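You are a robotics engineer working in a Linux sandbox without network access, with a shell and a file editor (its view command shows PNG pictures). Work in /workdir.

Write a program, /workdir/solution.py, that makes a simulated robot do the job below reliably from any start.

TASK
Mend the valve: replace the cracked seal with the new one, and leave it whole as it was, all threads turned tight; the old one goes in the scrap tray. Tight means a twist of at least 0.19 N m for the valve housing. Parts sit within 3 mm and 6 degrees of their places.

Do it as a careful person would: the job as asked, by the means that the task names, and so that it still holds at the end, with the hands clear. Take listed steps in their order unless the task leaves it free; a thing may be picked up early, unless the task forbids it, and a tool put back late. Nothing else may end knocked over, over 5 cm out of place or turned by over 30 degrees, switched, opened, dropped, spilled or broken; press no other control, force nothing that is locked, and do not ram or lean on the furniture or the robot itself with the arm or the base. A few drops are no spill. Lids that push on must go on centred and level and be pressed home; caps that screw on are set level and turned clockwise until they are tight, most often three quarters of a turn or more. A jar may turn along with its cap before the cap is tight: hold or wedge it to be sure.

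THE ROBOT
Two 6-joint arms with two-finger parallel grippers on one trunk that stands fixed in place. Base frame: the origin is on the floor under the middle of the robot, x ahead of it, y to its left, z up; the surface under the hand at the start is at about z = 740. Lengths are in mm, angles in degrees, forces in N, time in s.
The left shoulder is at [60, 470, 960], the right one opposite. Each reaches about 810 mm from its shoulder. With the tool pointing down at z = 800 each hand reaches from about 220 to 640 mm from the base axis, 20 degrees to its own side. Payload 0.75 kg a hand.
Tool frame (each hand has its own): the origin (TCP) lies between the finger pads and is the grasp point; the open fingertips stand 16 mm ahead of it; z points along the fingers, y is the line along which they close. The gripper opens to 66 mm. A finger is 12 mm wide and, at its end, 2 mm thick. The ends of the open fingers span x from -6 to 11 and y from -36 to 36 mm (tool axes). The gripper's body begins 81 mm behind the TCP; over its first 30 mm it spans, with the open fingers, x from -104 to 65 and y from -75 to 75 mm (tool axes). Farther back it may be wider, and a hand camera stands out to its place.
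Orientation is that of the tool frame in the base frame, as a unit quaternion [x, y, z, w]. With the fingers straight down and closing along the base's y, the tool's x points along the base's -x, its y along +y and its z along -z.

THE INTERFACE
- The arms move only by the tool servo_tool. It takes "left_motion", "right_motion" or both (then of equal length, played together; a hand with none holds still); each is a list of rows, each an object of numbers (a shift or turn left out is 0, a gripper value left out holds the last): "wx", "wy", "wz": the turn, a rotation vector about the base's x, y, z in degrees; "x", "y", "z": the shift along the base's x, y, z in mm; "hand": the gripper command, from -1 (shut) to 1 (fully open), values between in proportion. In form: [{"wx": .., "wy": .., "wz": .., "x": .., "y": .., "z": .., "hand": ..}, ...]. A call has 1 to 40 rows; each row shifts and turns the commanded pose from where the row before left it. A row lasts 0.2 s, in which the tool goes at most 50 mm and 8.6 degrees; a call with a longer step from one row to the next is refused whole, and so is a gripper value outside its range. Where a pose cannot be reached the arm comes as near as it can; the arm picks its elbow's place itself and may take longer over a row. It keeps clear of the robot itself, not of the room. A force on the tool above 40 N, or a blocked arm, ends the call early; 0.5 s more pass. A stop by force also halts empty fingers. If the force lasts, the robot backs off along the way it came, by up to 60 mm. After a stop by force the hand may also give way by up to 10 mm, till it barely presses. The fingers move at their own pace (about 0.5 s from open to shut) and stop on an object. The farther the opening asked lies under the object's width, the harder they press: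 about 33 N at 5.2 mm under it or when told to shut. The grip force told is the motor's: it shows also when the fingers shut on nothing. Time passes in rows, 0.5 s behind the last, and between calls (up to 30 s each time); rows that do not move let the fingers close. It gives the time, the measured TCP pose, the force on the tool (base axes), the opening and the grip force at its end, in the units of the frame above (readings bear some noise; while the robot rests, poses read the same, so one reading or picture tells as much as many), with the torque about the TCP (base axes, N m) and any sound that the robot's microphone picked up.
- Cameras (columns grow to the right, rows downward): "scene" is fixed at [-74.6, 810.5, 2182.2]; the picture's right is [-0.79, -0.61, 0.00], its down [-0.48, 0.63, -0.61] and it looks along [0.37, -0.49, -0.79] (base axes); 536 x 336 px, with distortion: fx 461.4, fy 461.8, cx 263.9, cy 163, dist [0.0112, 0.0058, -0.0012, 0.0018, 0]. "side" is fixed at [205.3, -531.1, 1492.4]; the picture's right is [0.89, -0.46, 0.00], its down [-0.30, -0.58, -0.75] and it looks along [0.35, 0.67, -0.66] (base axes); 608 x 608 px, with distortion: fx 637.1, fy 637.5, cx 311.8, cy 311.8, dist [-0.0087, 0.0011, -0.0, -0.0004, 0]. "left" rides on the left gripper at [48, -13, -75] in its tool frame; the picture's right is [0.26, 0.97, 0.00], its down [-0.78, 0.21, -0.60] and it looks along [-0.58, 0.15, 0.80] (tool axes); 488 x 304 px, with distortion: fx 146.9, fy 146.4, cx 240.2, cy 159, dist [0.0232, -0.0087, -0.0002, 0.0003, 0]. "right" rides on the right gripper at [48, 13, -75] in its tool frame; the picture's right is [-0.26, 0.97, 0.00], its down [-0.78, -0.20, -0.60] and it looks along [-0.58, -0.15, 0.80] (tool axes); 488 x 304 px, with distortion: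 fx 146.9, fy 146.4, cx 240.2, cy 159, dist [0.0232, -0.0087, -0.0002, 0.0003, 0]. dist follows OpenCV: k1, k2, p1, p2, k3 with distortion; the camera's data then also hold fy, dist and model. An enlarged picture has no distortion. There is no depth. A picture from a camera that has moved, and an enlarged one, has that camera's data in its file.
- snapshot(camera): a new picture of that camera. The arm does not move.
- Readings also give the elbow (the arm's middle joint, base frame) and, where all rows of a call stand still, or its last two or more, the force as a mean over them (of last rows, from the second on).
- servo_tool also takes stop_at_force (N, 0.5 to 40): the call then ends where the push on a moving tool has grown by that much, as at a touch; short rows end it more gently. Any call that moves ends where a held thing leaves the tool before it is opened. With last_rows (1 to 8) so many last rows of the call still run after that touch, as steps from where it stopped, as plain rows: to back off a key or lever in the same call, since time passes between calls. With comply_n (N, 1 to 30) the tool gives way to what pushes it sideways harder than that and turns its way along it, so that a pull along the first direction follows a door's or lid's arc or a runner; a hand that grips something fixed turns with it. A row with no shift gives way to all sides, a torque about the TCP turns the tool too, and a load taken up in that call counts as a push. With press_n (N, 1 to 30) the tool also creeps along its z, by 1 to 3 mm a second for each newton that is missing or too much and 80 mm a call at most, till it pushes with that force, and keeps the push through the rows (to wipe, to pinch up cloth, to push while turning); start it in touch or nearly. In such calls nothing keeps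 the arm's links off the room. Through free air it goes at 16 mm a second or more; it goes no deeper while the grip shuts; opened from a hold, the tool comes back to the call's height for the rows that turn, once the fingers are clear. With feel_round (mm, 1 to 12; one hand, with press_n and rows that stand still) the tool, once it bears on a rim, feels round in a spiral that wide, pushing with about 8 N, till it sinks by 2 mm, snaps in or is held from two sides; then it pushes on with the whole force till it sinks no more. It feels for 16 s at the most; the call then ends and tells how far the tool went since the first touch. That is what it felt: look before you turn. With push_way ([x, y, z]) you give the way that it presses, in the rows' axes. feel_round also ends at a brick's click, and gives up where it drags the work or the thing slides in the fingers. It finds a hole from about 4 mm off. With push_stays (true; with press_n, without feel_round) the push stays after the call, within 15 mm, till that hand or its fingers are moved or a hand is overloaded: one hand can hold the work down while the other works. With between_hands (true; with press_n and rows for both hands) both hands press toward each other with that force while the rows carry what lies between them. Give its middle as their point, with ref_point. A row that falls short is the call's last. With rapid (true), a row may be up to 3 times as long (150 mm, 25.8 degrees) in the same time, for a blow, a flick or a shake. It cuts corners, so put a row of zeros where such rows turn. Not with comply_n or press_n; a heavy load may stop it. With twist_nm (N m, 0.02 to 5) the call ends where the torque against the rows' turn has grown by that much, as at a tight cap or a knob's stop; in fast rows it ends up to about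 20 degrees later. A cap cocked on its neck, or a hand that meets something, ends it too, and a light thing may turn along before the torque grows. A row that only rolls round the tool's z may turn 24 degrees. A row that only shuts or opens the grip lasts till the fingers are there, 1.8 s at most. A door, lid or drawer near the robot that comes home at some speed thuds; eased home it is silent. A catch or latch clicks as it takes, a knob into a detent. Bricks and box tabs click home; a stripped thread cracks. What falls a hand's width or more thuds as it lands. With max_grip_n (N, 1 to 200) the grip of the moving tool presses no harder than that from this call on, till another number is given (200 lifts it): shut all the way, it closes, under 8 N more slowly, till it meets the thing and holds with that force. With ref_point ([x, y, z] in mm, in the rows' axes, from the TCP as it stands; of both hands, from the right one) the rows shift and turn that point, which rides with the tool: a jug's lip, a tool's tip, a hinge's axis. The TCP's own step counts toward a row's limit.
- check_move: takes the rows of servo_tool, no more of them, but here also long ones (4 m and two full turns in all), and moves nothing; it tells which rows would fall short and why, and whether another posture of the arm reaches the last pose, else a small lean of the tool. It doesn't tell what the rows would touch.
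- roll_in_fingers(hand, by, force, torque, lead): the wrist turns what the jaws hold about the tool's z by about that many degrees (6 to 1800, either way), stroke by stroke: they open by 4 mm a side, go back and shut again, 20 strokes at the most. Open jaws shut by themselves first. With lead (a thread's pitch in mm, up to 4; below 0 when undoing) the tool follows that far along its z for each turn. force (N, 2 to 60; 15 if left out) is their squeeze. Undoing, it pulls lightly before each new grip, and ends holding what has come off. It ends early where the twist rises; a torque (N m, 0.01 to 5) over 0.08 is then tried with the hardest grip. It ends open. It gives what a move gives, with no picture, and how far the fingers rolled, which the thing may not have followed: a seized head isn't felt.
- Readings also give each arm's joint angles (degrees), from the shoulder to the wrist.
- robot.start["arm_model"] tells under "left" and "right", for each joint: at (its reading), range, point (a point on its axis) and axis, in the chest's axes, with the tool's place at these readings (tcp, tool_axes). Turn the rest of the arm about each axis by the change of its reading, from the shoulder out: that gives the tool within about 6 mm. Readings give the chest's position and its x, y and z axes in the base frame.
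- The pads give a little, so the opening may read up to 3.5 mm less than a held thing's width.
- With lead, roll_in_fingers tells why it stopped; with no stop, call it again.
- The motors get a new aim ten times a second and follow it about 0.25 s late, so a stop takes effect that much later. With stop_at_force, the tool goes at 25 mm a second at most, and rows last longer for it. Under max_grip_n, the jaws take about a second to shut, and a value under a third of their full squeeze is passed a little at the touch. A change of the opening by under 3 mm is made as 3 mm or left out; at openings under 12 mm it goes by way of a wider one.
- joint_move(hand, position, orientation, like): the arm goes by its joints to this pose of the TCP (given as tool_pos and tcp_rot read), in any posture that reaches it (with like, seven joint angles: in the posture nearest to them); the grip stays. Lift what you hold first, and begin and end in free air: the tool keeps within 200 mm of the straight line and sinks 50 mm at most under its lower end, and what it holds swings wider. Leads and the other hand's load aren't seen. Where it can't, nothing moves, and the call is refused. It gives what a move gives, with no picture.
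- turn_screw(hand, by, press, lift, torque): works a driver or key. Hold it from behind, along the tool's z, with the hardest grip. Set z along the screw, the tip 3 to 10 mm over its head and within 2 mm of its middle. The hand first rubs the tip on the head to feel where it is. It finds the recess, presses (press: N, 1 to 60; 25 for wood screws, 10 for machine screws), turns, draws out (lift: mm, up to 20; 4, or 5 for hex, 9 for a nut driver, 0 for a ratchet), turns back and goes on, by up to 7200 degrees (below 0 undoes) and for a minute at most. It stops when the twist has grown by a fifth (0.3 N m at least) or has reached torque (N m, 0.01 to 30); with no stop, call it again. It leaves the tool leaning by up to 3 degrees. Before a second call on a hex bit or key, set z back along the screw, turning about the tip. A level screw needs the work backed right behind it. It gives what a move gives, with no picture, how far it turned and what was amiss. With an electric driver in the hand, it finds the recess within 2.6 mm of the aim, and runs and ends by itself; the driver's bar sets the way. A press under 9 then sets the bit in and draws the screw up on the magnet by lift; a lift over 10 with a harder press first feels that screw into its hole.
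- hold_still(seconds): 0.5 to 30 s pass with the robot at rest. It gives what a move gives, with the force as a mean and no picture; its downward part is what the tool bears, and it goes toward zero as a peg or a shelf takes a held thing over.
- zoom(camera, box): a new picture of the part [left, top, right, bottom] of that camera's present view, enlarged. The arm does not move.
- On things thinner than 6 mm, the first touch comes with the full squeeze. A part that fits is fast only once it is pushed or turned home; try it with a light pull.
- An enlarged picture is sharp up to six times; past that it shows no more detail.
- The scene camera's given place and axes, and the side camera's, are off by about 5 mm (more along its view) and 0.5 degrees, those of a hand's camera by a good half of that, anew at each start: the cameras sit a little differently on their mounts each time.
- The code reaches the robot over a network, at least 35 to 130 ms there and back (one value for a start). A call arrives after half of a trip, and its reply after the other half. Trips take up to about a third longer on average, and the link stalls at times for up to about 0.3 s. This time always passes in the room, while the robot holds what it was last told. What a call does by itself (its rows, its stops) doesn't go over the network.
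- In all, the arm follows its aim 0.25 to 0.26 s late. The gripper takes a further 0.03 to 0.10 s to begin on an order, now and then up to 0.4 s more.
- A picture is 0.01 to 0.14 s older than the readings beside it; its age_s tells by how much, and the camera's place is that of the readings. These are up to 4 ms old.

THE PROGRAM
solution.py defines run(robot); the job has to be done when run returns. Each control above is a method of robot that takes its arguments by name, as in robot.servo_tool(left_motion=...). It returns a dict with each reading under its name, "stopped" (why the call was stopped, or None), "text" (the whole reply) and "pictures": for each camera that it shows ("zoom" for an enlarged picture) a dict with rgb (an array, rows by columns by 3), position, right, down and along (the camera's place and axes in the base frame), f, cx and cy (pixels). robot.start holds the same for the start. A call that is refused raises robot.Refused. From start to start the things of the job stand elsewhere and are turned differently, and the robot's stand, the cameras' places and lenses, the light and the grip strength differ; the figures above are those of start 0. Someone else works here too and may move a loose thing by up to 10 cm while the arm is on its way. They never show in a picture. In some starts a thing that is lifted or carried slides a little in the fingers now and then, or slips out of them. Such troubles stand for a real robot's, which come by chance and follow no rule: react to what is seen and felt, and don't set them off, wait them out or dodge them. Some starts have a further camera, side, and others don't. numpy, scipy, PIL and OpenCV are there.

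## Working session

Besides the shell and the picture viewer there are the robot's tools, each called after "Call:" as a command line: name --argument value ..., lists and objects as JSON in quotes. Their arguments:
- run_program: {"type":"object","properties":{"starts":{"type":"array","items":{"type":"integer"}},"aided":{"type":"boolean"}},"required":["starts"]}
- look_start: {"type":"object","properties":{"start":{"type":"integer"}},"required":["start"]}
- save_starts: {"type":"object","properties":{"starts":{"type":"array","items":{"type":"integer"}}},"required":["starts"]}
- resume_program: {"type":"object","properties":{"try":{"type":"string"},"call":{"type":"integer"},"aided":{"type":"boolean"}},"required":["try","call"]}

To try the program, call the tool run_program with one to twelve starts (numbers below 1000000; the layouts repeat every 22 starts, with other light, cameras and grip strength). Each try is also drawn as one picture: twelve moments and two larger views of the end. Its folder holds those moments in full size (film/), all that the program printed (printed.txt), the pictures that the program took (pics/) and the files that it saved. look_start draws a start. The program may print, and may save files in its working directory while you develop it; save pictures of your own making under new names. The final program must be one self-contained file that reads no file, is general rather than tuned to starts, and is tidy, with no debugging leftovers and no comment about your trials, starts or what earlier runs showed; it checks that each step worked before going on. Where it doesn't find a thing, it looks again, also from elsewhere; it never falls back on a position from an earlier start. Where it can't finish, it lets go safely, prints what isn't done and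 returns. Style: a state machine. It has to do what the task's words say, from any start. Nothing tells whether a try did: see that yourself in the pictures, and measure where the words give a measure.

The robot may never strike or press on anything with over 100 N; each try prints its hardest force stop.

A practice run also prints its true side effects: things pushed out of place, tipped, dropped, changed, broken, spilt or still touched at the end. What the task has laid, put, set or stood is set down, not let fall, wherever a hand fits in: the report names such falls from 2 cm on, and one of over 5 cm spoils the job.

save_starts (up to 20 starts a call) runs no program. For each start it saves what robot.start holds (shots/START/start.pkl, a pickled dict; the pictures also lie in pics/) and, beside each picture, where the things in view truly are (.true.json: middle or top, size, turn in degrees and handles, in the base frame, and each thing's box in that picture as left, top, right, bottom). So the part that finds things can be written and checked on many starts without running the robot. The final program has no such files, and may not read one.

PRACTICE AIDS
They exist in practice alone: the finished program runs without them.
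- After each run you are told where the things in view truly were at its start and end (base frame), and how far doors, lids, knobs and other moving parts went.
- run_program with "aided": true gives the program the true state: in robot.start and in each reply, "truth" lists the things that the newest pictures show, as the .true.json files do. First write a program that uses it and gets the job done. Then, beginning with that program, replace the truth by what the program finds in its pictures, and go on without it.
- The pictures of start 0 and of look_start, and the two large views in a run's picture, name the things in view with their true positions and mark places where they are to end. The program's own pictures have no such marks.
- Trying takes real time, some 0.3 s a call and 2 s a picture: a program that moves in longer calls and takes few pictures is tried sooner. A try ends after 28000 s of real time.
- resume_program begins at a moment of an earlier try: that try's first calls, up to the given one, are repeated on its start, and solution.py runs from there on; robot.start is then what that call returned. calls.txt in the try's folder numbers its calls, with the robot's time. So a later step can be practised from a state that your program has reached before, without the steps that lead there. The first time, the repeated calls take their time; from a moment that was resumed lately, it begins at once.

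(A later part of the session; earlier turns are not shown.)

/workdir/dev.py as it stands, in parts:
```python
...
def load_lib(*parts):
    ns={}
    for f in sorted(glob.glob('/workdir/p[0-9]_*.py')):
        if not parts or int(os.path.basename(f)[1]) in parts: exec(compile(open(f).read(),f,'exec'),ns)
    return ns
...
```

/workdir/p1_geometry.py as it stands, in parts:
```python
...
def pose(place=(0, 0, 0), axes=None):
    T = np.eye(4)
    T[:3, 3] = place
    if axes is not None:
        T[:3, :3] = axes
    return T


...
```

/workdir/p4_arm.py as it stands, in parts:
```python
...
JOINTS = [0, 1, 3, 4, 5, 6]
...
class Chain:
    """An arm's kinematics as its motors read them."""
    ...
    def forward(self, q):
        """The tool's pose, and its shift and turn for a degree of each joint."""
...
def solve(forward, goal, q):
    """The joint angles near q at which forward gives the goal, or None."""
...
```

```bash
cd /workdir && cat > /tmp/a.py <<'EOF'
import sys; sys.path.insert(0,'/workdir')
from dev import *
L=pickle.load(open('runs/005_start0/log.pkl','rb'))
print(type(L),len(L)); x=L[3] if isinstance(L,list) else L
print(type(x)); print(x if not isinstance(x,dict) else {k:(v if k!='text' else '') for k,v in x.items()})
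EOF
python3 /tmp/a.py | cut -c1-1500; sed -n '/def run/,$p' runs/005_start0/solution.py
```

```text
<class 'tuple'> 3
<class 'tuple'>
({'left': {'at': [23.83, 1.41, 0.0, 80.27, -0.08, 98.97, 23.77], 'range': [[-175.0, 175.0], [-104.0, 70.0], [0.0, 0.0], [2.0, 178.0], [-175.0, 175.0], [-105.0, 126.0], [-175.0, 175.0]], 'point': [[60.0, 470.0, -48.0], [60.0, 470.0, 0.0], [60.0, 470.0, 0.0], [121.2, 443.0, 298.4], [302.2, 363.0, 327.4], [392.7, 323.0, 341.9], [391.7, 323.6, 237.1]], 'axis': [[0.0, 0.0, -1.0], [0.4041, 0.9147, 0.0], [0.0, 0.0, 0.0], [0.4041, 0.9147, 0.0], [-0.9051, 0.3998, -0.1448], [0.4039, 0.9148, 0.0014], [0.0097, -0.0059, 0.9999]], 'slides': [False, False, False, False, False, False, False], 'tcp': [390.9, 324.2, 142.1], 'tool_axes': [[-1.0, 0.0001, 0.0089], [0.0002, 1.0, 0.0059], [-0.0089, 0.0059, -0.9999]]}, 'right': {'at': [56.28, 40.27, 0.0, 35.82, 0.03, 104.83, 56.14], 'range': [[-175.0, 175.0], [-104.0, 70.0], [0.0, 0.0], [2.0, 178.0], [-175.0, 175.0], [-105.0, 126.0], [-175.0, 175.0]], 'point': [[60.0, -470.0, -48.1], [60.0, -470.0, 0.0], [60.0, -470.0, 0.0], [192.9, -270.9, 190.4], [300.6, -109.4, 238.5], [354.5, -28.7, 262.5], [353.5, -30.0, 157.8]], 'axis': [[0.0, 0.0, 1.0], [-0.8318, 0.5551, 0.0], [0.0, 0.0, 0.0], [-0.8318, 0.5551, 0.0], [0.5388, 0.8074, 0.2403], [-0.8319, 0.555, 0.0005], [-0.0093, -0.013, -0.9999]], 'slides': [False, False, False, False, False, False, False], 'tcp': [352.7, -31.3, 62.8], 'tool_axes': [[-1.0, -0.0018, 0.0085], [-0.0019, 0.9999, -0.013], [-0.0085, -0.013, -0.9999]]}}, [-0.1, 0.2, 959.8], [('go', array([480., 430., 900.]), array([[-1.,  0.,  0.],
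       [ 0.,  1.,  0.],
       [ 0.,  0., -1.]]), {'stopped': None, 'text': "t: 2.6\nleft_tool_pos: [476.7, 429.4, 908.1]\nleft_tcp_rot: [0.002, 1.0, -0.003, 0.007]\nleft_wrist_force: [2.9, -0.6, 5.4]\nleft_moment: [0.1, 0.37, 0.0]\nleft_gripper_width: 66.0\nleft_finger_force: 0.1\nleft_joint angles: [5.5, 16.5, 0.0, 97.7, 0.2, 65.1, 5.1]\nleft_elbow: [201.9, 456.0, 1231.0]\nright_tool_pos: [352.9, -31.1, 1022.9]\nright_tcp_rot: [-0.001, 1.0, -0.006, -0.005]\nright_wrist_force: [-6.5, -9.5, -5.2]\nright_moment: [0.17, -0.09, 0.0]\nright_gripper_width: 66.0\nright_finger_force: 0.1\nright_joint angles: [56.3, 40.3, 0.0, 35.7, 0.0, 104.8, 56.1]\nright_elbow: [193.1, -271.2, 1150.0]\nleft joints allow a turn about the tool's z of: [180.0, -170.0]\nchest position: [-0.1, 0.2, 959.8]\nchest axes: [[1.0, 0.0, 0.0], [0.0, 1.0, 0.0], [0.0, 0.0, 1.0]]", 't': 2.6, 'left_tool_pos': [476.7, 429.4, 908.1], 'left_tcp_rot': [0.002, 1.0, -0.003, 0.007], 'left_wrist_force': [2.9, -0.6, 5.4], 'left_moment': [0.1, 0.37, 0.0], 'left_gripper_width': 66.0, 'left_finger_force': 0.1, 'left_joint angles': [5.5, 16.5, 0.0, 97.7, 0.2, 65.1, 5.1], 'left_elbow': [201.9, 456.0, 1231.0], 'right_tool_pos': [352.9, -31.1, 1022.9], 'right_tcp_rot': [-0.001, 1.0, -0.006, -0.005], 'right_wrist_force': [-6.5, -9.5, -5.2], 'right_moment': [0.17, -0.09, 0.0], 'right_gripper_width': 66.0, 'right_finger_force': 0.1, 'right_joint angles': [56.3, 40.3, 0.0, 35.7, 0.0, 104.8, 56.1], 'right_elbow': [193.1, -271.2, 1150.0], "left joints allow a
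       [ 0.01,  1.  ,  0.  ],
       [-0.  ,  0.  , -1.  ]]), {'stopped': None, 'text': "t: 3.3\nleft_tool_pos: [477.2, 429.3, 906.4]\nleft_tcp_rot: [0.002, 1.0, -0.003, 0.006]\nleft_wrist_force: [0.2, 1.7, 5.6]\nleft_moment: [0.13, 0.39, -0.06]\nleft_gripper_width: 66.0\nleft_finger_force: 0.1\nleft_joint angles: [5.5, 16.7, 0.0, 97.7, 0.2, 64.9, 5.1]\nleft_elbow: [203.0, 456.1, 1230.1]\nright_tool_pos: [352.9, -31.1, 1023.0]\nright_tcp_rot: [-0.001, 1.0, -0.006, -0.004]\nright_wrist_force: [-6.1, -9.8, -5.0]\nright_moment: [0.09, -0.05, 0.0]\nright_gripper_width: 66.0\nright_finger_force: 0.0\nright_joint angles: [56.3, 40.3, 0.0, 35.7, 0.0, 104.8, 56.1]\nright_elbow: [193.1, -271.2, 1150.0]\nleft joints allow a turn about the tool's z of: [180.0, -170.0]\nchest position: [-0.1, 0.2, 959.8]\nchest axes: [[1.0, 0.0, 0.0], [0.0, 1.0, 0.0], [0.0, 0.0, 1.0]]", 't': 3.3, 'left_tool_pos': [477.2, 429.3, 906.4], 'left_tcp_rot': [0.002, 1.0, -0.003, 0.006], 'left_wrist_force': [0.2, 1.7, 5.6], 'left_moment': [0.13, 0.39, -0.06], 'left_gripper_width': 66.0, 'left_finger_force': 0.1, 'left_joint angles': [5.5, 16.7, 0.0, 97.7, 0.2, 64.9, 5.1], 'left_elbow': [203.0, 456.1, 1230.1], 'right_tool_pos': [352.9, -31.1, 1023.0], 'right_tcp_rot': [-0.001, 1.0, -0.006, -0.004], 'right_wrist_force': [-6.1, -9.8, -5.0], 'right_moment': [0.09, -0.05, 0.0], 'right_gripper_width': 66.0, 'right_finger_force': 0.0, 'right_joint angles': [56.3, 40.3, 0.0, 35.7, 0.0, 104.8, 56.1], 'right_elbow': [193.1, -271.2, 1150.0], "left join
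       [ 0.01,  1.  ,  0.  ],
       [-0.  ,  0.  , -1.  ]]), {'stopped': None, 'text': "t: 4.0\nleft_tool_pos: [476.6, 426.7, 905.6]\nleft_tcp_rot: [0.003, 1.0, -0.004, 0.005]\nleft_wrist_force: [-1.9, 1.1, 4.5]\nleft_moment: [0.1, 0.17, -0.04]\nleft_gripper_width: 66.0\nleft_finger_force: 0.2\nleft_joint angles: [5.7, 16.8, 0.0, 97.7, 0.5, 64.8, 5.0]\nleft_elbow: [203.0, 456.1, 1230.1]\nright_tool_pos: [352.9, -31.1, 1023.1]\nright_tcp_rot: [-0.001, 1.0, -0.006, -0.004]\nright_wrist_force: [-6.0, -7.6, -5.1]\nright_moment: [0.1, -0.05, -0.01]\nright_gripper_width: 66.0\nright_finger_force: 0.1\nright_joint angles: [56.3, 40.3, 0.0, 35.7, 0.0, 104.8, 56.1]\nright_elbow: [193.1, -271.2, 1150.0]\nleft joints allow a turn about the tool's z of: [180.0, -170.0]\nchest position: [-0.1, 0.2, 959.8]\nchest axes: [[1.0, 0.0, 0.0], [0.0, 1.0, 0.0], [0.0, 0.0, 1.0]]", 't': 4.0, 'left_tool_pos': [476.6, 426.7, 905.6], 'left_tcp_rot': [0.003, 1.0, -0.004, 0.005], 'left_wrist_force': [-1.9, 1.1, 4.5], 'left_moment': [0.1, 0.17, -0.04], 'left_gripper_width': 66.0, 'left_finger_force': 0.2, 'left_joint angles': [5.7, 16.8, 0.0, 97.7, 0.5, 64.8, 5.0], 'left_elbow': [203.0, 456.1, 1230.1], 'right_tool_pos': [352.9, -31.1, 1023.1], 'right_tcp_rot': [-0.001, 1.0, -0.006, -0.004], 'right_wrist_force': [-6.0, -7.6, -5.1], 'right_moment': [0.1, -0.05, -0.01], 'right_gripper_width': 66.0, 'right_finger_force': 0.1, 'right_joint angles': [56.3, 40.3, 0.0, 35.7, 0.0, 104.8, 56.1], 'right_elbow': [193.1, -271.2, 1150.0], "left jo
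       [ 0.02,  1.  ,  0.  ],
       [-0.  ,  0.  , -1.  ]]), {'stopped': None, 'text': "t: 4.9\nleft_tool_pos: [476.0, 423.6, 903.9]\nleft_tcp_rot: [0.008, 1.0, -0.003, 0.003]\nleft_wrist_force: [-3.7, 1.2, 2.5]\nleft_moment: [-0.09, 0.18, 0.0]\nleft_gripper_width: 66.0\nleft_finger_force: 0.0\nleft_joint angles: [6.2, 17.0, 0.0, 97.8, 0.3, 64.8, 5.1]\nleft_elbow: [204.1, 453.8, 1229.1]\nright_tool_pos: [352.8, -30.9, 1023.3]\nright_tcp_rot: [-0.001, 1.0, -0.006, -0.004]\nright_wrist_force: [-4.2, -7.5, -3.7]\nright_moment: [0.12, -0.03, -0.03]\nright_gripper_width: 66.0\nright_finger_force: 0.1\nright_joint angles: [56.3, 40.3, 0.0, 35.7, 0.0, 104.8, 56.1]\nright_elbow: [193.1, -271.2, 1150.0]\nleft joints allow a turn about the tool's z of: [180.0, -170.0]\nchest position: [-0.1, 0.2, 959.8]\nchest axes: [[1.0, 0.0, 0.0], [0.0, 1.0, 0.0], [0.0, 0.0, 1.0]]", 't': 4.9, 'left_tool_pos': [476.0, 423.6, 903.9], 'left_tcp_rot': [0.008, 1.0, -0.003, 0.003], 'left_wrist_force': [-3.7, 1.2, 2.5], 'left_moment': [-0.09, 0.18, 0.0], 'left_gripper_width': 66.0, 'left_finger_force': 0.0, 'left_joint angles': [6.2, 17.0, 0.0, 97.8, 0.3, 64.8, 5.1], 'left_elbow': [204.1, 453.8, 1229.1], 'right_tool_pos': [352.8, -30.9, 1023.3], 'right_tcp_rot': [-0.001, 1.0, -0.006, -0.004], 'right_wrist_force': [-4.2, -7.5, -3.7], 'right_moment': [0.12, -0.03, -0.03], 'right_gripper_width': 66.0, 'right_finger_force': 0.1, 'right_joint angles': [56.3, 40.3, 0.0, 35.7, 0.0, 104.8, 56.1], 'right_elbow': [193.1, -271.2, 1150.0], "left 
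       [ 0.02,  1.  ,  0.  ],
       [-0.  ,  0.  , -1.  ]]), {'stopped': None, 'text': "t: 5.6\nleft_tool_pos: [475.9, 421.8, 903.8]\nleft_tcp_rot: [0.01, 1.0, -0.003, 0.004]\nleft_wrist_force: [-4.9, 0.7, 2.8]\nleft_moment: [0.08, 0.22, -0.02]\nleft_gripper_width: 66.0\nleft_finger_force: 0.1\nleft_joint angles: [6.5, 17.0, 0.0, 97.8, 0.3, 64.8, 5.2]\nleft_elbow: [204.1, 453.8, 1229.1]\nright_tool_pos: [352.8, -30.9, 1023.4]\nright_tcp_rot: [-0.001, 1.0, -0.005, -0.004]\nright_wrist_force: [-3.9, -7.5, -3.2]\nright_moment: [0.09, -0.06, 0.01]\nright_gripper_width: 66.0\nright_finger_force: 0.0\nright_joint angles: [56.3, 40.3, 0.0, 35.7, 0.0, 104.8, 56.1]\nright_elbow: [193.1, -271.2, 1150.0]\nleft joints allow a turn about the tool's z of: [180.0, -170.0]\nchest position: [-0.1, 0.2, 959.8]\nchest axes: [[1.0, 0.0, 0.0], [0.0, 1.0, 0.0], [0.0, 0.0, 1.0]]", 't': 5.6, 'left_tool_pos': [475.9, 421.8, 903.8], 'left_tcp_rot': [0.01, 1.0, -0.003, 0.004], 'left_wrist_force': [-4.9, 0.7, 2.8], 'left_moment': [0.08, 0.22, -0.02], 'left_gripper_width': 66.0, 'left_finger_force': 0.1, 'left_joint angles': [6.5, 17.0, 0.0, 97.8, 0.3, 64.8, 5.2], 'left_elbow': [204.1, 453.8, 1229.1], 'right_tool_pos': [352.8, -30.9, 1023.4], 'right_tcp_rot': [-0.001, 1.0, -0.005, -0.004], 'right_wrist_force': [-3.9, -7.5, -3.2], 'right_moment': [0.09, -0.06, 0.01], 'right_gripper_width': 66.0, 'right_finger_force': 0.0, 'right_joint angles': [56.3, 40.3, 0.0, 35.7, 0.0, 104.8, 56.1], 'right_elbow': [193.1, -271.2, 1150.0], "left jo
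       [ 0.03,  1.  ,  0.  ],
       [-0.  ,  0.  , -1.  ]]), {'stopped': None, 'text': "t: 6.3\nleft_tool_pos: [475.5, 420.0, 903.9]\nleft_tcp_rot: [0.012, 1.0, -0.003, 0.004]\nleft_wrist_force: [-0.5, 0.8, 4.0]\nleft_moment: [0.04, 0.32, -0.01]\nleft_gripper_width: 66.0\nleft_finger_force: 0.0\nleft_joint angles: [6.8, 17.0, 0.0, 97.8, 0.3, 64.8, 5.2]\nleft_elbow: [203.9, 453.0, 1229.1]\nright_tool_pos: [352.8, -30.9, 1023.4]\nright_tcp_rot: [-0.001, 1.0, -0.005, -0.004]\nright_wrist_force: [-5.1, -6.1, -3.3]\nright_moment: [0.08, -0.07, 0.01]\nright_gripper_width: 66.0\nright_finger_force: 0.0\nright_joint angles: [56.3, 40.3, 0.0, 35.6, 0.0, 104.9, 56.1]\nright_elbow: [193.1, -271.2, 1150.0]\nleft joints allow a turn about the tool's z of: [180.0, -170.0]\nchest position: [-0.1, 0.2, 959.8]\nchest axes: [[1.0, 0.0, 0.0], [0.0, 1.0, 0.0], [0.0, 0.0, 1.0]]", 't': 6.3, 'left_tool_pos': [475.5, 420.0, 903.9], 'left_tcp_rot': [0.012, 1.0, -0.003, 0.004], 'left_wrist_force': [-0.5, 0.8, 4.0], 'left_moment': [0.04, 0.32, -0.01], 'left_gripper_width': 66.0, 'left_finger_force': 0.0, 'left_joint angles': [6.8, 17.0, 0.0, 97.8, 0.3, 64.8, 5.2], 'left_elbow': [203.9, 453.0, 1229.1], 'right_tool_pos': [352.8, -30.9, 1023.4], 'right_tcp_rot': [-0.001, 1.0, -0.005, -0.004], 'right_wrist_force': [-5.1, -6.1, -3.3], 'right_moment': [0.08, -0.07, 0.01], 'right_gripper_width': 66.0, 'right_finger_force': 0.0, 'right_joint angles': [56.3, 40.3, 0.0, 35.6, 0.0, 104.9, 56.1], 'right_elbow': [193.1, -271.2, 1150.0], "left 
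       [ 0.03,  1.  ,  0.  ],
       [-0.  ,  0.  , -1.  ]]), {'stopped': None, 'text': "t: 7.1\nleft_tool_pos: [475.3, 417.2, 903.6]\nleft_tcp_rot: [0.016, 1.0, -0.003, 0.003]\nleft_wrist_force: [0.1, 0.2, 3.4]\nleft_moment: [0.05, 0.29, -0.01]\nleft_gripper_width: 66.0\nleft_finger_force: 0.0\nleft_joint angles: [7.1, 17.0, 0.0, 97.8, 0.3, 64.8, 5.2]\nleft_elbow: [204.1, 452.0, 1229.0]\nright_tool_pos: [352.8, -30.9, 1023.5]\nright_tcp_rot: [-0.001, 1.0, -0.005, -0.004]\nright_wrist_force: [-5.2, -6.3, -3.4]\nright_moment: [0.09, -0.03, -0.01]\nright_gripper_width: 66.0\nright_finger_force: 0.0\nright_joint angles: [56.3, 40.3, 0.0, 35.6, 0.0, 104.9, 56.1]\nright_elbow: [193.1, -271.2, 1150.0]\nleft joints allow a turn about the tool's z of: [180.0, -170.0]\nchest position: [-0.1, 0.2, 959.8]\nchest axes: [[1.0, 0.0, 0.0], [0.0, 1.0, 0.0], [0.0, 0.0, 1.0]]", 't': 7.1, 'left_tool_pos': [475.3, 417.2, 903.6], 'left_tcp_rot': [0.016, 1.0, -0.003, 0.003], 'left_wrist_force': [0.1, 0.2, 3.4], 'left_moment': [0.05, 0.29, -0.01], 'left_gripper_width': 66.0, 'left_finger_force': 0.0, 'left_joint angles': [7.1, 17.0, 0.0, 97.8, 0.3, 64.8, 5.2], 'left_elbow': [204.1, 452.0, 1229.0], 'right_tool_pos': [352.8, -30.9, 1023.5], 'right_tcp_rot': [-0.001, 1.0, -0.005, -0.004], 'right_wrist_force': [-5.2, -6.3, -3.4], 'right_moment': [0.09, -0.03, -0.01], 'right_gripper_width': 66.0, 'right_finger_force': 0.0, 'right_joint angles': [56.3, 40.3, 0.0, 35.6, 0.0, 104.9, 56.1], 'right_elbow': [193.1, -271.2, 1150.0], "left 
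       [ 0.03,  1.  ,  0.  ],
       [-0.  ,  0.  , -1.  ]]), {'stopped': None, 'text': "t: 7.8\nleft_tool_pos: [475.6, 418.0, 903.4]\nleft_tcp_rot: [0.016, 1.0, -0.003, 0.004]\nleft_wrist_force: [0.4, -0.4, 4.4]\nleft_moment: [0.03, 0.38, 0.02]\nleft_gripper_width: 66.0\nleft_finger_force: 0.1\nleft_joint angles: [7.0, 17.1, 0.0, 97.8, 0.3, 64.7, 5.0]\nleft_elbow: [204.1, 452.0, 1229.0]\nright_tool_pos: [352.9, -30.8, 1023.5]\nright_tcp_rot: [-0.001, 1.0, -0.005, -0.004]\nright_wrist_force: [-3.7, -5.7, -2.9]\nright_moment: [0.11, -0.08, 0.0]\nright_gripper_width: 66.0\nright_finger_force: 0.1\nright_joint angles: [56.3, 40.3, 0.0, 35.6, 0.0, 104.9, 56.1]\nright_elbow: [193.1, -271.2, 1150.0]\nleft joints allow a turn about the tool's z of: [180.0, -170.0]\nchest position: [-0.1, 0.2, 959.8]\nchest axes: [[1.0, 0.0, 0.0], [0.0, 1.0, 0.0], [0.0, 0.0, 1.0]]", 't': 7.8, 'left_tool_pos': [475.6, 418.0, 903.4], 'left_tcp_rot': [0.016, 1.0, -0.003, 0.004], 'left_wrist_force': [0.4, -0.4, 4.4], 'left_moment': [0.03, 0.38, 0.02], 'left_gripper_width': 66.0, 'left_finger_force': 0.1, 'left_joint angles': [7.0, 17.1, 0.0, 97.8, 0.3, 64.7, 5.0], 'left_elbow': [204.1, 452.0, 1229.0], 'right_tool_pos': [352.9, -30.8, 1023.5], 'right_tcp_rot': [-0.001, 1.0, -0.005, -0.004], 'right_wrist_force': [-3.7, -5.7, -2.9], 'right_moment': [0.11, -0.08, 0.0], 'right_gripper_width': 66.0, 'right_finger_force': 0.1, 'right_joint angles': [56.3, 40.3, 0.0, 35.6, 0.0, 104.9, 56.1], 'right_elbow': [193.1, -271.2, 1150.0], "left join
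       [ 0.02,  1.  ,  0.  ],
       [-0.  ,  0.  , -1.  ]]), {'stopped': None, 'text': "t: 8.6\nleft_tool_pos: [475.8, 419.7, 903.4]\nleft_tcp_rot: [0.014, 1.0, -0.003, 0.004]\nleft_wrist_force: [3.4, -1.3, 4.7]\nleft_moment: [0.02, 0.42, -0.01]\nleft_gripper_width: 66.0\nleft_finger_force: 0.1\nleft_joint angles: [6.8, 17.1, 0.0, 97.8, 0.3, 64.6, 5.0]\nleft_elbow: [204.0, 453.2, 1229.0]\nright_tool_pos: [352.9, -30.8, 1023.6]\nright_tcp_rot: [-0.001, 1.0, -0.005, -0.004]\nright_wrist_force: [-2.9, -5.5, -1.8]\nright_moment: [0.11, -0.03, 0.02]\nright_gripper_width: 66.0\nright_finger_force: 0.0\nright_joint angles: [56.3, 40.3, 0.0, 35.6, 0.0, 104.9, 56.1]\nright_elbow: [193.1, -271.2, 1150.0]\nleft joints allow a turn about the tool's z of: [180.0, -170.0]\nchest position: [-0.1, 0.2, 959.8]\nchest axes: [[1.0, 0.0, 0.0], [0.0, 1.0, 0.0], [0.0, 0.0, 1.0]]", 't': 8.6, 'left_tool_pos': [475.8, 419.7, 903.4], 'left_tcp_rot': [0.014, 1.0, -0.003, 0.004], 'left_wrist_force': [3.4, -1.3, 4.7], 'left_moment': [0.02, 0.42, -0.01], 'left_gripper_width': 66.0, 'left_finger_force': 0.1, 'left_joint angles': [6.8, 17.1, 0.0, 97.8, 0.3, 64.6, 5.0], 'left_elbow': [204.0, 453.2, 1229.0], 'right_tool_pos': [352.9, -30.8, 1023.6], 'right_tcp_rot': [-0.001, 1.0, -0.005, -0.004], 'right_wrist_force': [-2.9, -5.5, -1.8], 'right_moment': [0.11, -0.03, 0.02], 'right_gripper_width': 66.0, 'right_finger_force': 0.0, 'right_joint angles': [56.3, 40.3, 0.0, 35.6, 0.0, 104.9, 56.1], 'right_elbow': [193.1, -271.2, 1150.0], "left 
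< truncated lines 22-325 >
...9\nleft_tool_pos: [476.8, 429.5, 898.7]\nleft_tcp_rot: [0.0, 1.0, -0.002, 0.0]\nleft_wrist_force: [6.2, -1.6, 2.4]\nleft_mean force: [7.46, -1.24, 2.46]\nleft_moment: [0.04, 0.19, 0.0]\nleft_gripper_width: 66.0\nleft_finger_force: 0.1\nleft_joint angles: [5.5, 17.8, 0.0, 97.8, 0.2, 64.5, 5.4]\nleft_elbow: [208.1, 455.9, 1228.1]\nright_tool_pos: [353.0, -30.6, 1023.1]\nright_tcp_rot: [-0.001, 1.0, -0.006, -0.004]\nright_wrist_force: [-0.6, -0.6, 0.0]\nright_mean force: [-0.32, -0.12, -0.17]\nright_moment: [0.0, 0.01, 0.01]\nright_gripper_width: 66.0\nright_finger_force: 0.1\nright_joint angles: [56.3, 40.4, 0.0, 35.5, 0.0, 104.9, 56.1]\nright_elbow: [192.8, -269.9, 1150.0]\nleft joints allow a turn about the tool's z of: [180.0, -170.0]\nchest position: [-0.1, 0.2, 959.8]\nchest axes: [[1.0, 0.0, 0.0], [0.0, 1.0, 0.0], [0.0, 0.0, 1.0]]", 't': 128.9, 'left_tool_pos': [476.8, 429.5, 898.7], 'left_tcp_rot': [0.0, 1.0, -0.002, 0.0], 'left_wrist_force': [6.2, -1.6, 2.4], 'left_mean force': [7.46, -1.24, 2.46], 'left_moment': [0.04, 0.19, 0.0], 'left_gripper_width': 66.0, 'left_finger_force': 0.1, 'left_joint angles': [5.5, 17.8, 0.0, 97.8, 0.2, 64.5, 5.4], 'left_elbow': [208.1, 455.9, 1228.1], 'right_tool_pos': [353.0, -30.6, 1023.1], 'right_tcp_rot': [-0.001, 1.0, -0.006, -0.004], 'right_wrist_force': [-0.6, -0.6, 0.0], 'right_mean force': [-0.32, -0.12, -0.17], 'right_moment': [0.0, 0.01, 0.01], 'right_gripper_width': 66
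       [ 0.,  1.,  0.],
       [ 0.,  0., -1.]]), {'stopped': None, 'text': "t: 130.1\nleft_tool_pos: [473.7, 430.0, 915.6]\nleft_tcp_rot: [0.0, 1.0, 0.0, -0.014]\nleft_wrist_force: [0.0, 0.0, -8.0]\nleft_moment: [-0.02, -0.4, -0.03]\nleft_gripper_width: 66.0\nleft_finger_force: 0.0\nleft_joint angles: [5.5, 16.8, 0.0, 95.6, 0.2, 69.2, 5.4]\nleft_elbow: [203.1, 456.0, 1230.0]\nright_tool_pos: [353.0, -30.6, 1023.1]\nright_tcp_rot: [-0.001, 1.0, -0.006, -0.004]\nright_wrist_force: [-0.6, 0.4, -0.6]\nright_moment: [0.0, 0.01, -0.03]\nright_gripper_width: 66.0\nright_finger_force: 0.1\nright_joint angles: [56.3, 40.4, 0.0, 35.5, 0.0, 104.9, 56.1]\nright_elbow: [192.8, -269.9, 1150.0]\nleft joints allow a turn about the tool's z of: [180.0, -170.0]\nchest position: [-0.1, 0.2, 959.8]\nchest axes: [[1.0, 0.0, 0.0], [0.0, 1.0, 0.0], [0.0, 0.0, 1.0]]", 't': 130.1, 'left_tool_pos': [473.7, 430.0, 915.6], 'left_tcp_rot': [0.0, 1.0, 0.0, -0.014], 'left_wrist_force': [0.0, 0.0, -8.0], 'left_moment': [-0.02, -0.4, -0.03], 'left_gripper_width': 66.0, 'left_finger_force': 0.0, 'left_joint angles': [5.5, 16.8, 0.0, 95.6, 0.2, 69.2, 5.4], 'left_elbow': [203.1, 456.0, 1230.0], 'right_tool_pos': [353.0, -30.6, 1023.1], 'right_tcp_rot': [-0.001, 1.0, -0.006, -0.004], 'right_wrist_force': [-0.6, 0.4, -0.6], 'right_moment': [0.0, 0.01, -0.03], 'right_gripper_width': 66.0, 'right_finger_force': 0.1, 'right_joint angles': [56.3, 40.4, 0.0, 35.5, 0.0, 104.9, 56.1], 'right_elbow': [192.8, -269.9, 1150.0], "left joints allow
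       [ 0.,  1.,  0.],
       [ 0.,  0., -1.]]), {'stopped': None, 'text': "t: 131.2\nleft_tool_pos: [474.0, 429.9, 916.3]\nleft_tcp_rot: [0.0, 1.0, 0.0, -0.013]\nleft_wrist_force: [0.2, 0.1, -7.3]\nleft_mean force: [-0.22, -0.5, -8.05]\nleft_moment: [-0.02, -0.34, 0.01]\nleft_gripper_width: 66.0\nleft_finger_force: 0.0\nleft_joint angles: [5.4, 16.8, 0.0, 95.5, 0.2, 69.2, 5.4]\nleft_elbow: [203.1, 456.0, 1230.0]\nright_tool_pos: [353.0, -30.6, 1023.1]\nright_tcp_rot: [-0.001, 1.0, -0.006, -0.004]\nright_wrist_force: [-0.1, -0.2, -0.5]\nright_mean force: [-0.02, 0.28, 0.05]\nright_moment: [0.01, 0.0, 0.02]\nright_gripper_width: 66.0\nright_finger_force: 0.1\nright_joint angles: [56.3, 40.4, 0.0, 35.5, 0.0, 104.9, 56.1]\nright_elbow: [192.8, -269.9, 1150.0]\nleft joints allow a turn about the tool's z of: [180.0, -170.0]\nchest position: [-0.1, 0.2, 959.8]\nchest axes: [[1.0, 0.0, 0.0], [0.0, 1.0, 0.0], [0.0, 0.0, 1.0]]", 't': 131.2, 'left_tool_pos': [474.0, 429.9, 916.3], 'left_tcp_rot': [0.0, 1.0, 0.0, -0.013], 'left_wrist_force': [0.2, 0.1, -7.3], 'left_mean force': [-0.22, -0.5, -8.05], 'left_moment': [-0.02, -0.34, 0.01], 'left_gripper_width': 66.0, 'left_finger_force': 0.0, 'left_joint angles': [5.4, 16.8, 0.0, 95.5, 0.2, 69.2, 5.4], 'left_elbow': [203.1, 456.0, 1230.0], 'right_tool_pos': [353.0, -30.6, 1023.1], 'right_tcp_rot': [-0.001, 1.0, -0.006, -0.004], 'right_wrist_force': [-0.1, -0.2, -0.5], 'right_mean force': [-0.02, 0.28, 0.05], 'right_moment': [0.01, 0.0, 0.02], 'right_gripper_widt
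       [ 0.,  1.,  0.],
       [ 0.,  0., -1.]]), {'stopped': None, 'text': "t: 132.3\nleft_tool_pos: [477.6, 429.8, 905.6]\nleft_tcp_rot: [0.0, 1.0, -0.002, 0.006]\nleft_wrist_force: [2.3, -0.4, 5.1]\nleft_moment: [0.05, 0.38, 0.01]\nleft_gripper_width: 66.0\nleft_finger_force: 0.2\nleft_joint angles: [5.4, 16.9, 0.0, 97.7, 0.2, 64.8, 5.4]\nleft_elbow: [203.1, 456.0, 1230.0]\nright_tool_pos: [353.0, -30.6, 1023.1]\nright_tcp_rot: [-0.001, 1.0, -0.006, -0.004]\nright_wrist_force: [-0.3, 0.3, -0.8]\nright_moment: [-0.05, -0.02, -0.01]\nright_gripper_width: 66.0\nright_finger_force: 0.2\nright_joint angles: [56.3, 40.4, 0.0, 35.5, 0.0, 104.9, 56.1]\nright_elbow: [192.8, -269.9, 1150.0]\nleft joints allow a turn about the tool's z of: [180.0, -170.0]\nchest position: [-0.1, 0.2, 959.8]\nchest axes: [[1.0, 0.0, 0.0], [0.0, 1.0, 0.0], [0.0, 0.0, 1.0]]", 't': 132.3, 'left_tool_pos': [477.6, 429.8, 905.6], 'left_tcp_rot': [0.0, 1.0, -0.002, 0.006], 'left_wrist_force': [2.3, -0.4, 5.1], 'left_moment': [0.05, 0.38, 0.01], 'left_gripper_width': 66.0, 'left_finger_force': 0.2, 'left_joint angles': [5.4, 16.9, 0.0, 97.7, 0.2, 64.8, 5.4], 'left_elbow': [203.1, 456.0, 1230.0], 'right_tool_pos': [353.0, -30.6, 1023.1], 'right_tcp_rot': [-0.001, 1.0, -0.006, -0.004], 'right_wrist_force': [-0.3, 0.3, -0.8], 'right_moment': [-0.05, -0.02, -0.01], 'right_gripper_width': 66.0, 'right_finger_force': 0.2, 'right_joint angles': [56.3, 40.4, 0.0, 35.5, 0.0, 104.9, 56.1], 'right_elbow': [192.8, -269.9, 1150.0], "left joints
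       [ 0.,  1.,  0.],
       [ 0.,  0., -1.]]), {'stopped': None, 'text': "t: 133.5\nleft_tool_pos: [477.2, 429.6, 904.7]\nleft_tcp_rot: [0.0, 1.0, -0.002, 0.005]\nleft_wrist_force: [1.2, -0.6, 4.5]\nleft_mean force: [1.5, -0.6, 5.23]\nleft_moment: [0.04, 0.38, 0.04]\nleft_gripper_width: 66.0\nleft_finger_force: 0.0\nleft_joint angles: [5.4, 16.9, 0.0, 97.7, 0.2, 64.7, 5.4]\nleft_elbow: [204.1, 456.2, 1229.9]\nright_tool_pos: [353.0, -30.6, 1023.1]\nright_tcp_rot: [-0.001, 1.0, -0.006, -0.004]\nright_wrist_force: [-0.2, 0.4, 0.5]\nright_mean force: [0.08, -0.06, 0.3]\nright_moment: [0.02, 0.0, -0.01]\nright_gripper_width: 66.0\nright_finger_force: 0.0\nright_joint angles: [56.3, 40.4, 0.0, 35.5, 0.0, 104.9, 56.1]\nright_elbow: [192.8, -269.9, 1150.0]\nleft joints allow a turn about the tool's z of: [180.0, -170.0]\nchest position: [-0.1, 0.2, 959.8]\nchest axes: [[1.0, 0.0, 0.0], [0.0, 1.0, 0.0], [0.0, 0.0, 1.0]]", 't': 133.5, 'left_tool_pos': [477.2, 429.6, 904.7], 'left_tcp_rot': [0.0, 1.0, -0.002, 0.005], 'left_wrist_force': [1.2, -0.6, 4.5], 'left_mean force': [1.5, -0.6, 5.23], 'left_moment': [0.04, 0.38, 0.04], 'left_gripper_width': 66.0, 'left_finger_force': 0.0, 'left_joint angles': [5.4, 16.9, 0.0, 97.7, 0.2, 64.7, 5.4], 'left_elbow': [204.1, 456.2, 1229.9], 'right_tool_pos': [353.0, -30.6, 1023.1], 'right_tcp_rot': [-0.001, 1.0, -0.006, -0.004], 'right_wrist_force': [-0.2, 0.4, 0.5], 'right_mean force': [0.08, -0.06, 0.3], 'right_moment': [0.02, 0.0, -0.01], 'right_gripper_width': 66.0, 
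       [ 0.,  1.,  0.],
       [ 0.,  0., -1.]]), {'stopped': None, 'text': "t: 134.6\nleft_tool_pos: [478.6, 429.8, 874.9]\nleft_tcp_rot: [0.0, 1.0, -0.002, 0.006]\nleft_wrist_force: [2.8, -0.1, 5.1]\nleft_moment: [0.07, 0.36, 0.03]\nleft_gripper_width: 66.0\nleft_finger_force: 0.2\nleft_joint angles: [5.4, 19.7, 0.0, 99.8, 0.2, 59.9, 5.3]\nleft_elbow: [216.1, 454.9, 1222.1]\nright_tool_pos: [353.0, -30.6, 1023.1]\nright_tcp_rot: [-0.001, 1.0, -0.006, -0.004]\nright_wrist_force: [-0.2, -0.7, -0.3]\nright_moment: [-0.01, 0.0, 0.01]\nright_gripper_width: 66.0\nright_finger_force: 0.0\nright_joint angles: [56.3, 40.4, 0.0, 35.5, 0.0, 104.9, 56.1]\nright_elbow: [192.8, -269.9, 1150.0]\nleft joints allow a turn about the tool's z of: [180.0, -170.0]\nchest position: [-0.1, 0.2, 959.8]\nchest axes: [[1.0, 0.0, 0.0], [0.0, 1.0, 0.0], [0.0, 0.0, 1.0]]", 't': 134.6, 'left_tool_pos': [478.6, 429.8, 874.9], 'left_tcp_rot': [0.0, 1.0, -0.002, 0.006], 'left_wrist_force': [2.8, -0.1, 5.1], 'left_moment': [0.07, 0.36, 0.03], 'left_gripper_width': 66.0, 'left_finger_force': 0.2, 'left_joint angles': [5.4, 19.7, 0.0, 99.8, 0.2, 59.9, 5.3], 'left_elbow': [216.1, 454.9, 1222.1], 'right_tool_pos': [353.0, -30.6, 1023.1], 'right_tcp_rot': [-0.001, 1.0, -0.006, -0.004], 'right_wrist_force': [-0.2, -0.7, -0.3], 'right_moment': [-0.01, 0.0, 0.01], 'right_gripper_width': 66.0, 'right_finger_force': 0.0, 'right_joint angles': [56.3, 40.4, 0.0, 35.5, 0.0, 104.9, 56.1], 'right_elbow': [192.8, -269.9, 1150.0], "left joints all
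       [ 0.,  1.,  0.],
       [ 0.,  0., -1.]]), {'stopped': None, 'text': "t: 135.8\nleft_tool_pos: [478.6, 429.8, 874.2]\nleft_tcp_rot: [0.0, 1.0, -0.002, 0.005]\nleft_wrist_force: [1.5, -0.6, 5.6]\nleft_mean force: [2.3, -0.04, 5.48]\nleft_moment: [0.02, 0.38, -0.02]\nleft_gripper_width: 66.0\nleft_finger_force: 0.0\nleft_joint angles: [5.4, 19.7, 0.0, 99.9, 0.2, 59.8, 5.3]\nleft_elbow: [217.1, 455.0, 1222.1]\nright_tool_pos: [353.0, -30.6, 1023.1]\nright_tcp_rot: [-0.001, 1.0, -0.006, -0.004]\nright_wrist_force: [0.1, -0.1, -1.0]\nright_mean force: [0.06, 0.07, 0.0]\nright_moment: [-0.02, 0.0, 0.02]\nright_gripper_width: 66.0\nright_finger_force: 0.0\nright_joint angles: [56.3, 40.4, 0.0, 35.5, 0.0, 104.9, 56.1]\nright_elbow: [192.8, -269.9, 1150.0]\nleft joints allow a turn about the tool's z of: [180.0, -170.0]\nchest position: [-0.1, 0.2, 959.8]\nchest axes: [[1.0, 0.0, 0.0], [0.0, 1.0, 0.0], [0.0, 0.0, 1.0]]", 't': 135.8, 'left_tool_pos': [478.6, 429.8, 874.2], 'left_tcp_rot': [0.0, 1.0, -0.002, 0.005], 'left_wrist_force': [1.5, -0.6, 5.6], 'left_mean force': [2.3, -0.04, 5.48], 'left_moment': [0.02, 0.38, -0.02], 'left_gripper_width': 66.0, 'left_finger_force': 0.0, 'left_joint angles': [5.4, 19.7, 0.0, 99.9, 0.2, 59.8, 5.3], 'left_elbow': [217.1, 455.0, 1222.1], 'right_tool_pos': [353.0, -30.6, 1023.1], 'right_tcp_rot': [-0.001, 1.0, -0.006, -0.004], 'right_wrist_force': [0.1, -0.1, -1.0], 'right_mean force': [0.06, 0.07, 0.0], 'right_moment': [-0.02, 0.0, 0.02], 'right_gripper_width': 66
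       [ 0.,  1.,  0.],
       [ 0.,  0., -1.]]), {'stopped': None, 'text': "t: 136.9\nleft_tool_pos: [473.0, 430.6, 886.2]\nleft_tcp_rot: [0.0, 1.0, 0.0, -0.014]\nleft_wrist_force: [-0.7, -0.6, -8.0]\nleft_moment: [0.01, -0.35, 0.03]\nleft_gripper_width: 66.0\nleft_finger_force: 0.2\nleft_joint angles: [5.4, 19.1, 0.0, 98.4, 0.2, 64.2, 5.3]\nleft_elbow: [214.1, 454.8, 1224.1]\nright_tool_pos: [353.0, -30.6, 1023.1]\nright_tcp_rot: [-0.001, 1.0, -0.006, -0.004]\nright_wrist_force: [0.0, -0.4, -0.4]\nright_moment: [0.0, -0.02, 0.0]\nright_gripper_width: 66.0\nright_finger_force: 0.0\nright_joint angles: [56.3, 40.4, 0.0, 35.5, 0.0, 104.9, 56.1]\nright_elbow: [192.8, -269.9, 1150.0]\nleft joints allow a turn about the tool's z of: [180.0, -170.0]\nchest position: [-0.1, 0.2, 959.8]\nchest axes: [[1.0, 0.0, 0.0], [0.0, 1.0, 0.0], [0.0, 0.0, 1.0]]", 't': 136.9, 'left_tool_pos': [473.0, 430.6, 886.2], 'left_tcp_rot': [0.0, 1.0, 0.0, -0.014], 'left_wrist_force': [-0.7, -0.6, -8.0], 'left_moment': [0.01, -0.35, 0.03], 'left_gripper_width': 66.0, 'left_finger_force': 0.2, 'left_joint angles': [5.4, 19.1, 0.0, 98.4, 0.2, 64.2, 5.3], 'left_elbow': [214.1, 454.8, 1224.1], 'right_tool_pos': [353.0, -30.6, 1023.1], 'right_tcp_rot': [-0.001, 1.0, -0.006, -0.004], 'right_wrist_force': [0.0, -0.4, -0.4], 'right_moment': [0.0, -0.02, 0.0], 'right_gripper_width': 66.0, 'right_finger_force': 0.0, 'right_joint angles': [56.3, 40.4, 0.0, 35.5, 0.0, 104.9, 56.1], 'right_elbow': [192.8, -269.9, 1150.0], "left joints allow
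       [ 0.,  1.,  0.],
       [ 0.,  0., -1.]]), {'stopped': None, 'text': "t: 138.0\nleft_tool_pos: [472.9, 430.7, 886.7]\nleft_tcp_rot: [0.0, 1.0, 0.0, -0.014]\nleft_wrist_force: [-0.5, -0.6, -7.5]\nleft_mean force: [-0.59, -0.32, -8.29]\nleft_moment: [-0.02, -0.38, 0.03]\nleft_gripper_width: 66.0\nleft_finger_force: 0.0\nleft_joint angles: [5.4, 19.0, 0.0, 98.3, 0.2, 64.3, 5.3]\nleft_elbow: [213.0, 456.0, 1224.1]\nright_tool_pos: [353.0, -30.6, 1023.1]\nright_tcp_rot: [-0.001, 1.0, -0.006, -0.004]\nright_wrist_force: [-0.2, -0.3, 0.0]\nright_mean force: [0.08, -0.23, 0.04]\nright_moment: [0.02, 0.01, 0.01]\nright_gripper_width: 66.0\nright_finger_force: 0.0\nright_joint angles: [56.3, 40.4, 0.0, 35.5, 0.0, 104.9, 56.1]\nright_elbow: [192.8, -269.9, 1150.0]\nleft joints allow a turn about the tool's z of: [180.0, -170.0]\nchest position: [-0.1, 0.2, 959.8]\nchest axes: [[1.0, 0.0, 0.0], [0.0, 1.0, 0.0], [0.0, 0.0, 1.0]]", 't': 138.0, 'left_tool_pos': [472.9, 430.7, 886.7], 'left_tcp_rot': [0.0, 1.0, 0.0, -0.014], 'left_wrist_force': [-0.5, -0.6, -7.5], 'left_mean force': [-0.59, -0.32, -8.29], 'left_moment': [-0.02, -0.38, 0.03], 'left_gripper_width': 66.0, 'left_finger_force': 0.0, 'left_joint angles': [5.4, 19.0, 0.0, 98.3, 0.2, 64.3, 5.3], 'left_elbow': [213.0, 456.0, 1224.1], 'right_tool_pos': [353.0, -30.6, 1023.1], 'right_tcp_rot': [-0.001, 1.0, -0.006, -0.004], 'right_wrist_force': [-0.2, -0.3, 0.0], 'right_mean force': [0.08, -0.23, 0.04], 'right_moment': [0.02, 0.01, 0.01], 'right_grippe
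def run(robot):
    s=robot.start; K=Kin(s,'left'); log=[]
    st=dict(p=np.array(s['left_tool_pos']),R=Rot.from_quat(s['left_tcp_rot']).as_matrix())
    q=K.joints(s,'left')
    def to(p,R,n,tag,still=0):
        d=(p-st['p'])/n; w=Rot.from_matrix(R@st['R'].T).as_rotvec(degrees=True)/n
        r=robot.servo_tool(left_motion=[dict(x=d[0],y=d[1],z=d[2],wx=w[0],wy=w[1],wz=w[2])]*n+[dict(x=0)]*still)
        st['p']=p;st['R']=R
        log.append((tag,p,R,{k:v for k,v in r.items() if k not in('pictures','truth')}))
    R0=np.diag([-1.,1,-1]); p0=np.array([480,430,900.])
    to(p0,R0,10,'go'); q0=K.ik(p0,R0,q)
    for j in range(6):
        amp=[2,3,1.5,3,3,3][j]
        for v in list(np.arange(1,7)/6)+list(np.arange(5,-7,-1)/6)+list(np.arange(-5,1)/6):
            qq=q0.copy(); qq[j]+=v*amp; p,R,_=K.fk(qq); to(p,R,1,'j%d'%j)
    for a,d in enumerate(np.eye(3)):
        for sg in (1,-1,-1,1):
            to(st['p']+sg*d*30,R0,3,'lin%d'%a); to(st['p'],R0,3,'rest')
    pickle.dump((s['arm_model'],s['chest position'],log),open('log.pkl','wb'))
```

```bash
cd /workdir && cat > /tmp/a.py <<'EOF'
import sys; sys.path.insert(0,'/workdir')
from dev import *
globals().update(load_lib())
am,ch,L=pickle.load(open('runs/005_start0/log.pkl','rb'))
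C=Chain({'arm_model':am,'chest position':ch},'left')
rows=[]
for tag,p,R,r in L:
    read=pose(r['left_tool_pos'],Rotation.from_quat(r['left_tcp_rot']).as_matrix())
    q=solve(C.forward,read,np.array(r['left_joint angles'])[JOINTS]); qc=solve(C.forward,pose(p,R),q)
    J=C.forward(q)[1]; Jm=np.vstack([np.degrees(J[:3])/1000,J[3:]])
    tau=-Jm.T@np.r_[r['left_wrist_force'],r['left_moment']]
    rows.append(np.r_[qc-q,tau])
rows=np.array(rows)
for j in range(6):
    A=np.c_[rows[:,j],np.ones(len(rows))]; x=np.linalg.lstsq(A,rows[:,6+j],rcond=None)[0]
    print(j,'K Nm/deg %.3f off %.3f res %.3f'%(x[0],x[1],np.std(A@x-rows[:,6+j])),'lead pct',np.percentile(rows[:,j],[3,15,85,97]),'tau pct',np.percentile(rows[:,6+j],[3,15,85,97]))
EOF
python3 /tmp/a.py | cut -c1-300
```

```text
0 K Nm/deg 0.847 off -0.148 res 0.247 lead pct [-0.02  0.05  0.26  0.34] tau pct [-0.46 -0.26  0.29  0.48]
1 K Nm/deg 1.124 off -0.530 res 0.906 lead pct [-1.02  0.51  1.06  1.26] tau pct [-2.66 -1.06  1.28  1.95]
2 K Nm/deg 5.912 off 5.731 res 1.691 lead pct [-1.62 -1.14 -0.82 -0.64] tau pct [-4.53 -2.52  2.06  3.28]
3 K Nm/deg 0.348 off 0.114 res 0.113 lead pct [-0.56 -0.37 -0.18  0.05] tau pct [-0.23 -0.11  0.14  0.25]
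4 K Nm/deg 0.504 off -0.486 res 1.132 lead pct [0.01 0.25 0.64 0.97] tau pct [-2.36 -1.5   0.79  2.06]
5 K Nm/deg 0.045 off -0.012 res 0.031 lead pct [-0.06  0.17  0.53  0.65] tau pct [-0.06 -0.02  0.04  0.06]
```

```bash
cd /workdir && cat >> /tmp/a.py <<'EOF'
print()
rows=[]
for tag,p,R,r in L:
    read=pose(r['left_tool_pos'],Rotation.from_quat(r['left_tcp_rot']).as_matrix())
    q=solve(C.forward,read,np.array(r['left_joint angles'])[JOINTS]); qc=solve(C.forward,pose(p,R),q)
    J=C.forward(q)[1]; Jv=np.degrees(J[:3])/1000
    rows.append(np.r_[qc-q,-Jv.T@r['left_wrist_force'],-J[3:].T@r['left_moment'],r['left_wrist_force'],r['left_moment']])
rows=np.array(rows)
A=np.c_[rows[:,:6],np.ones(len(rows))]
for k,n in enumerate(['JvF']*6+['JwM']*6+['F']*3+['M']*3):
    x=np.linalg.lstsq(A,rows[:,6+k],rcond=None)[0]
    print(n,k%6,x,'res %.3f std %.3f'%(np.std(A@x-rows[:,6+k]),np.std(rows[:,6+k])))
EOF
python3 /tmp/a.py | tail -18| cut -c1-300
```

```text
JvF 0 [ 1.36  0.06  0.15  0.5   0.19 -0.28  0.04] res 0.224 std 0.261
JvF 1 [-1.37  1.25  4.17 -0.05  0.88 -0.22  3.55] res 0.776 std 1.318
JvF 2 [-2.99 -0.57  8.78 -0.3   3.32 -0.23  8.02] res 1.634 std 2.332
JvF 3 [ 0.61  0.02  0.05  0.24  0.08 -0.12  0.  ] res 0.097 std 0.113
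JvF 4 [-1.45 -0.95  4.21 -0.19  1.9  -0.06  3.96] res 0.803 std 1.261
JvF 5 [-0. -0.  0. -0.  0.  0.  0.] res 0.000 std 0.000
JwM 0 [-0.04  0.    0.   -0.1   0.01 -0.05 -0.01] res 0.028 std 0.032
JwM 1 [ 0.32 -0.07 -0.31 -0.11  0.48  0.03 -0.6 ] res 0.249 std 0.302
JwM 2 [ 0.32 -0.07 -0.31 -0.11  0.48  0.03 -0.6 ] res 0.249 std 0.302
JwM 3 [ 0.01 -0.02 -0.02  0.22 -0.04  0.07  0.06] res 0.047 std 0.057
JwM 4 [ 0.32 -0.07 -0.31 -0.11  0.48  0.03 -0.6 ] res 0.249 std 0.302
JwM 5 [ 0.04 -0.   -0.    0.1  -0.01  0.06  0.  ] res 0.028 std 0.033
F 0 [-6.81 -4.69 21.01 -0.78  9.55 -0.35 19.66] res 3.998 std 6.267
F 1 [ 4.07  0.59 -1.76  1.39 -0.43 -0.67 -1.89] res 0.679 std 0.896
F 2 [-2.25  3.72  6.92 -0.05  0.77 -0.44  5.54] res 1.341 std 2.875
M 3 [-0.04 -0.01  0.02  0.2  -0.08  0.05  0.12] res 0.056 std 0.066
M 4 [-0.32  0.07  0.31  0.09 -0.47 -0.03  0.59] res 0.248 std 0.300
M 5 [-0.04  0.    0.   -0.1   0.01 -0.05 -0.01] res 0.028 std 0.032
```

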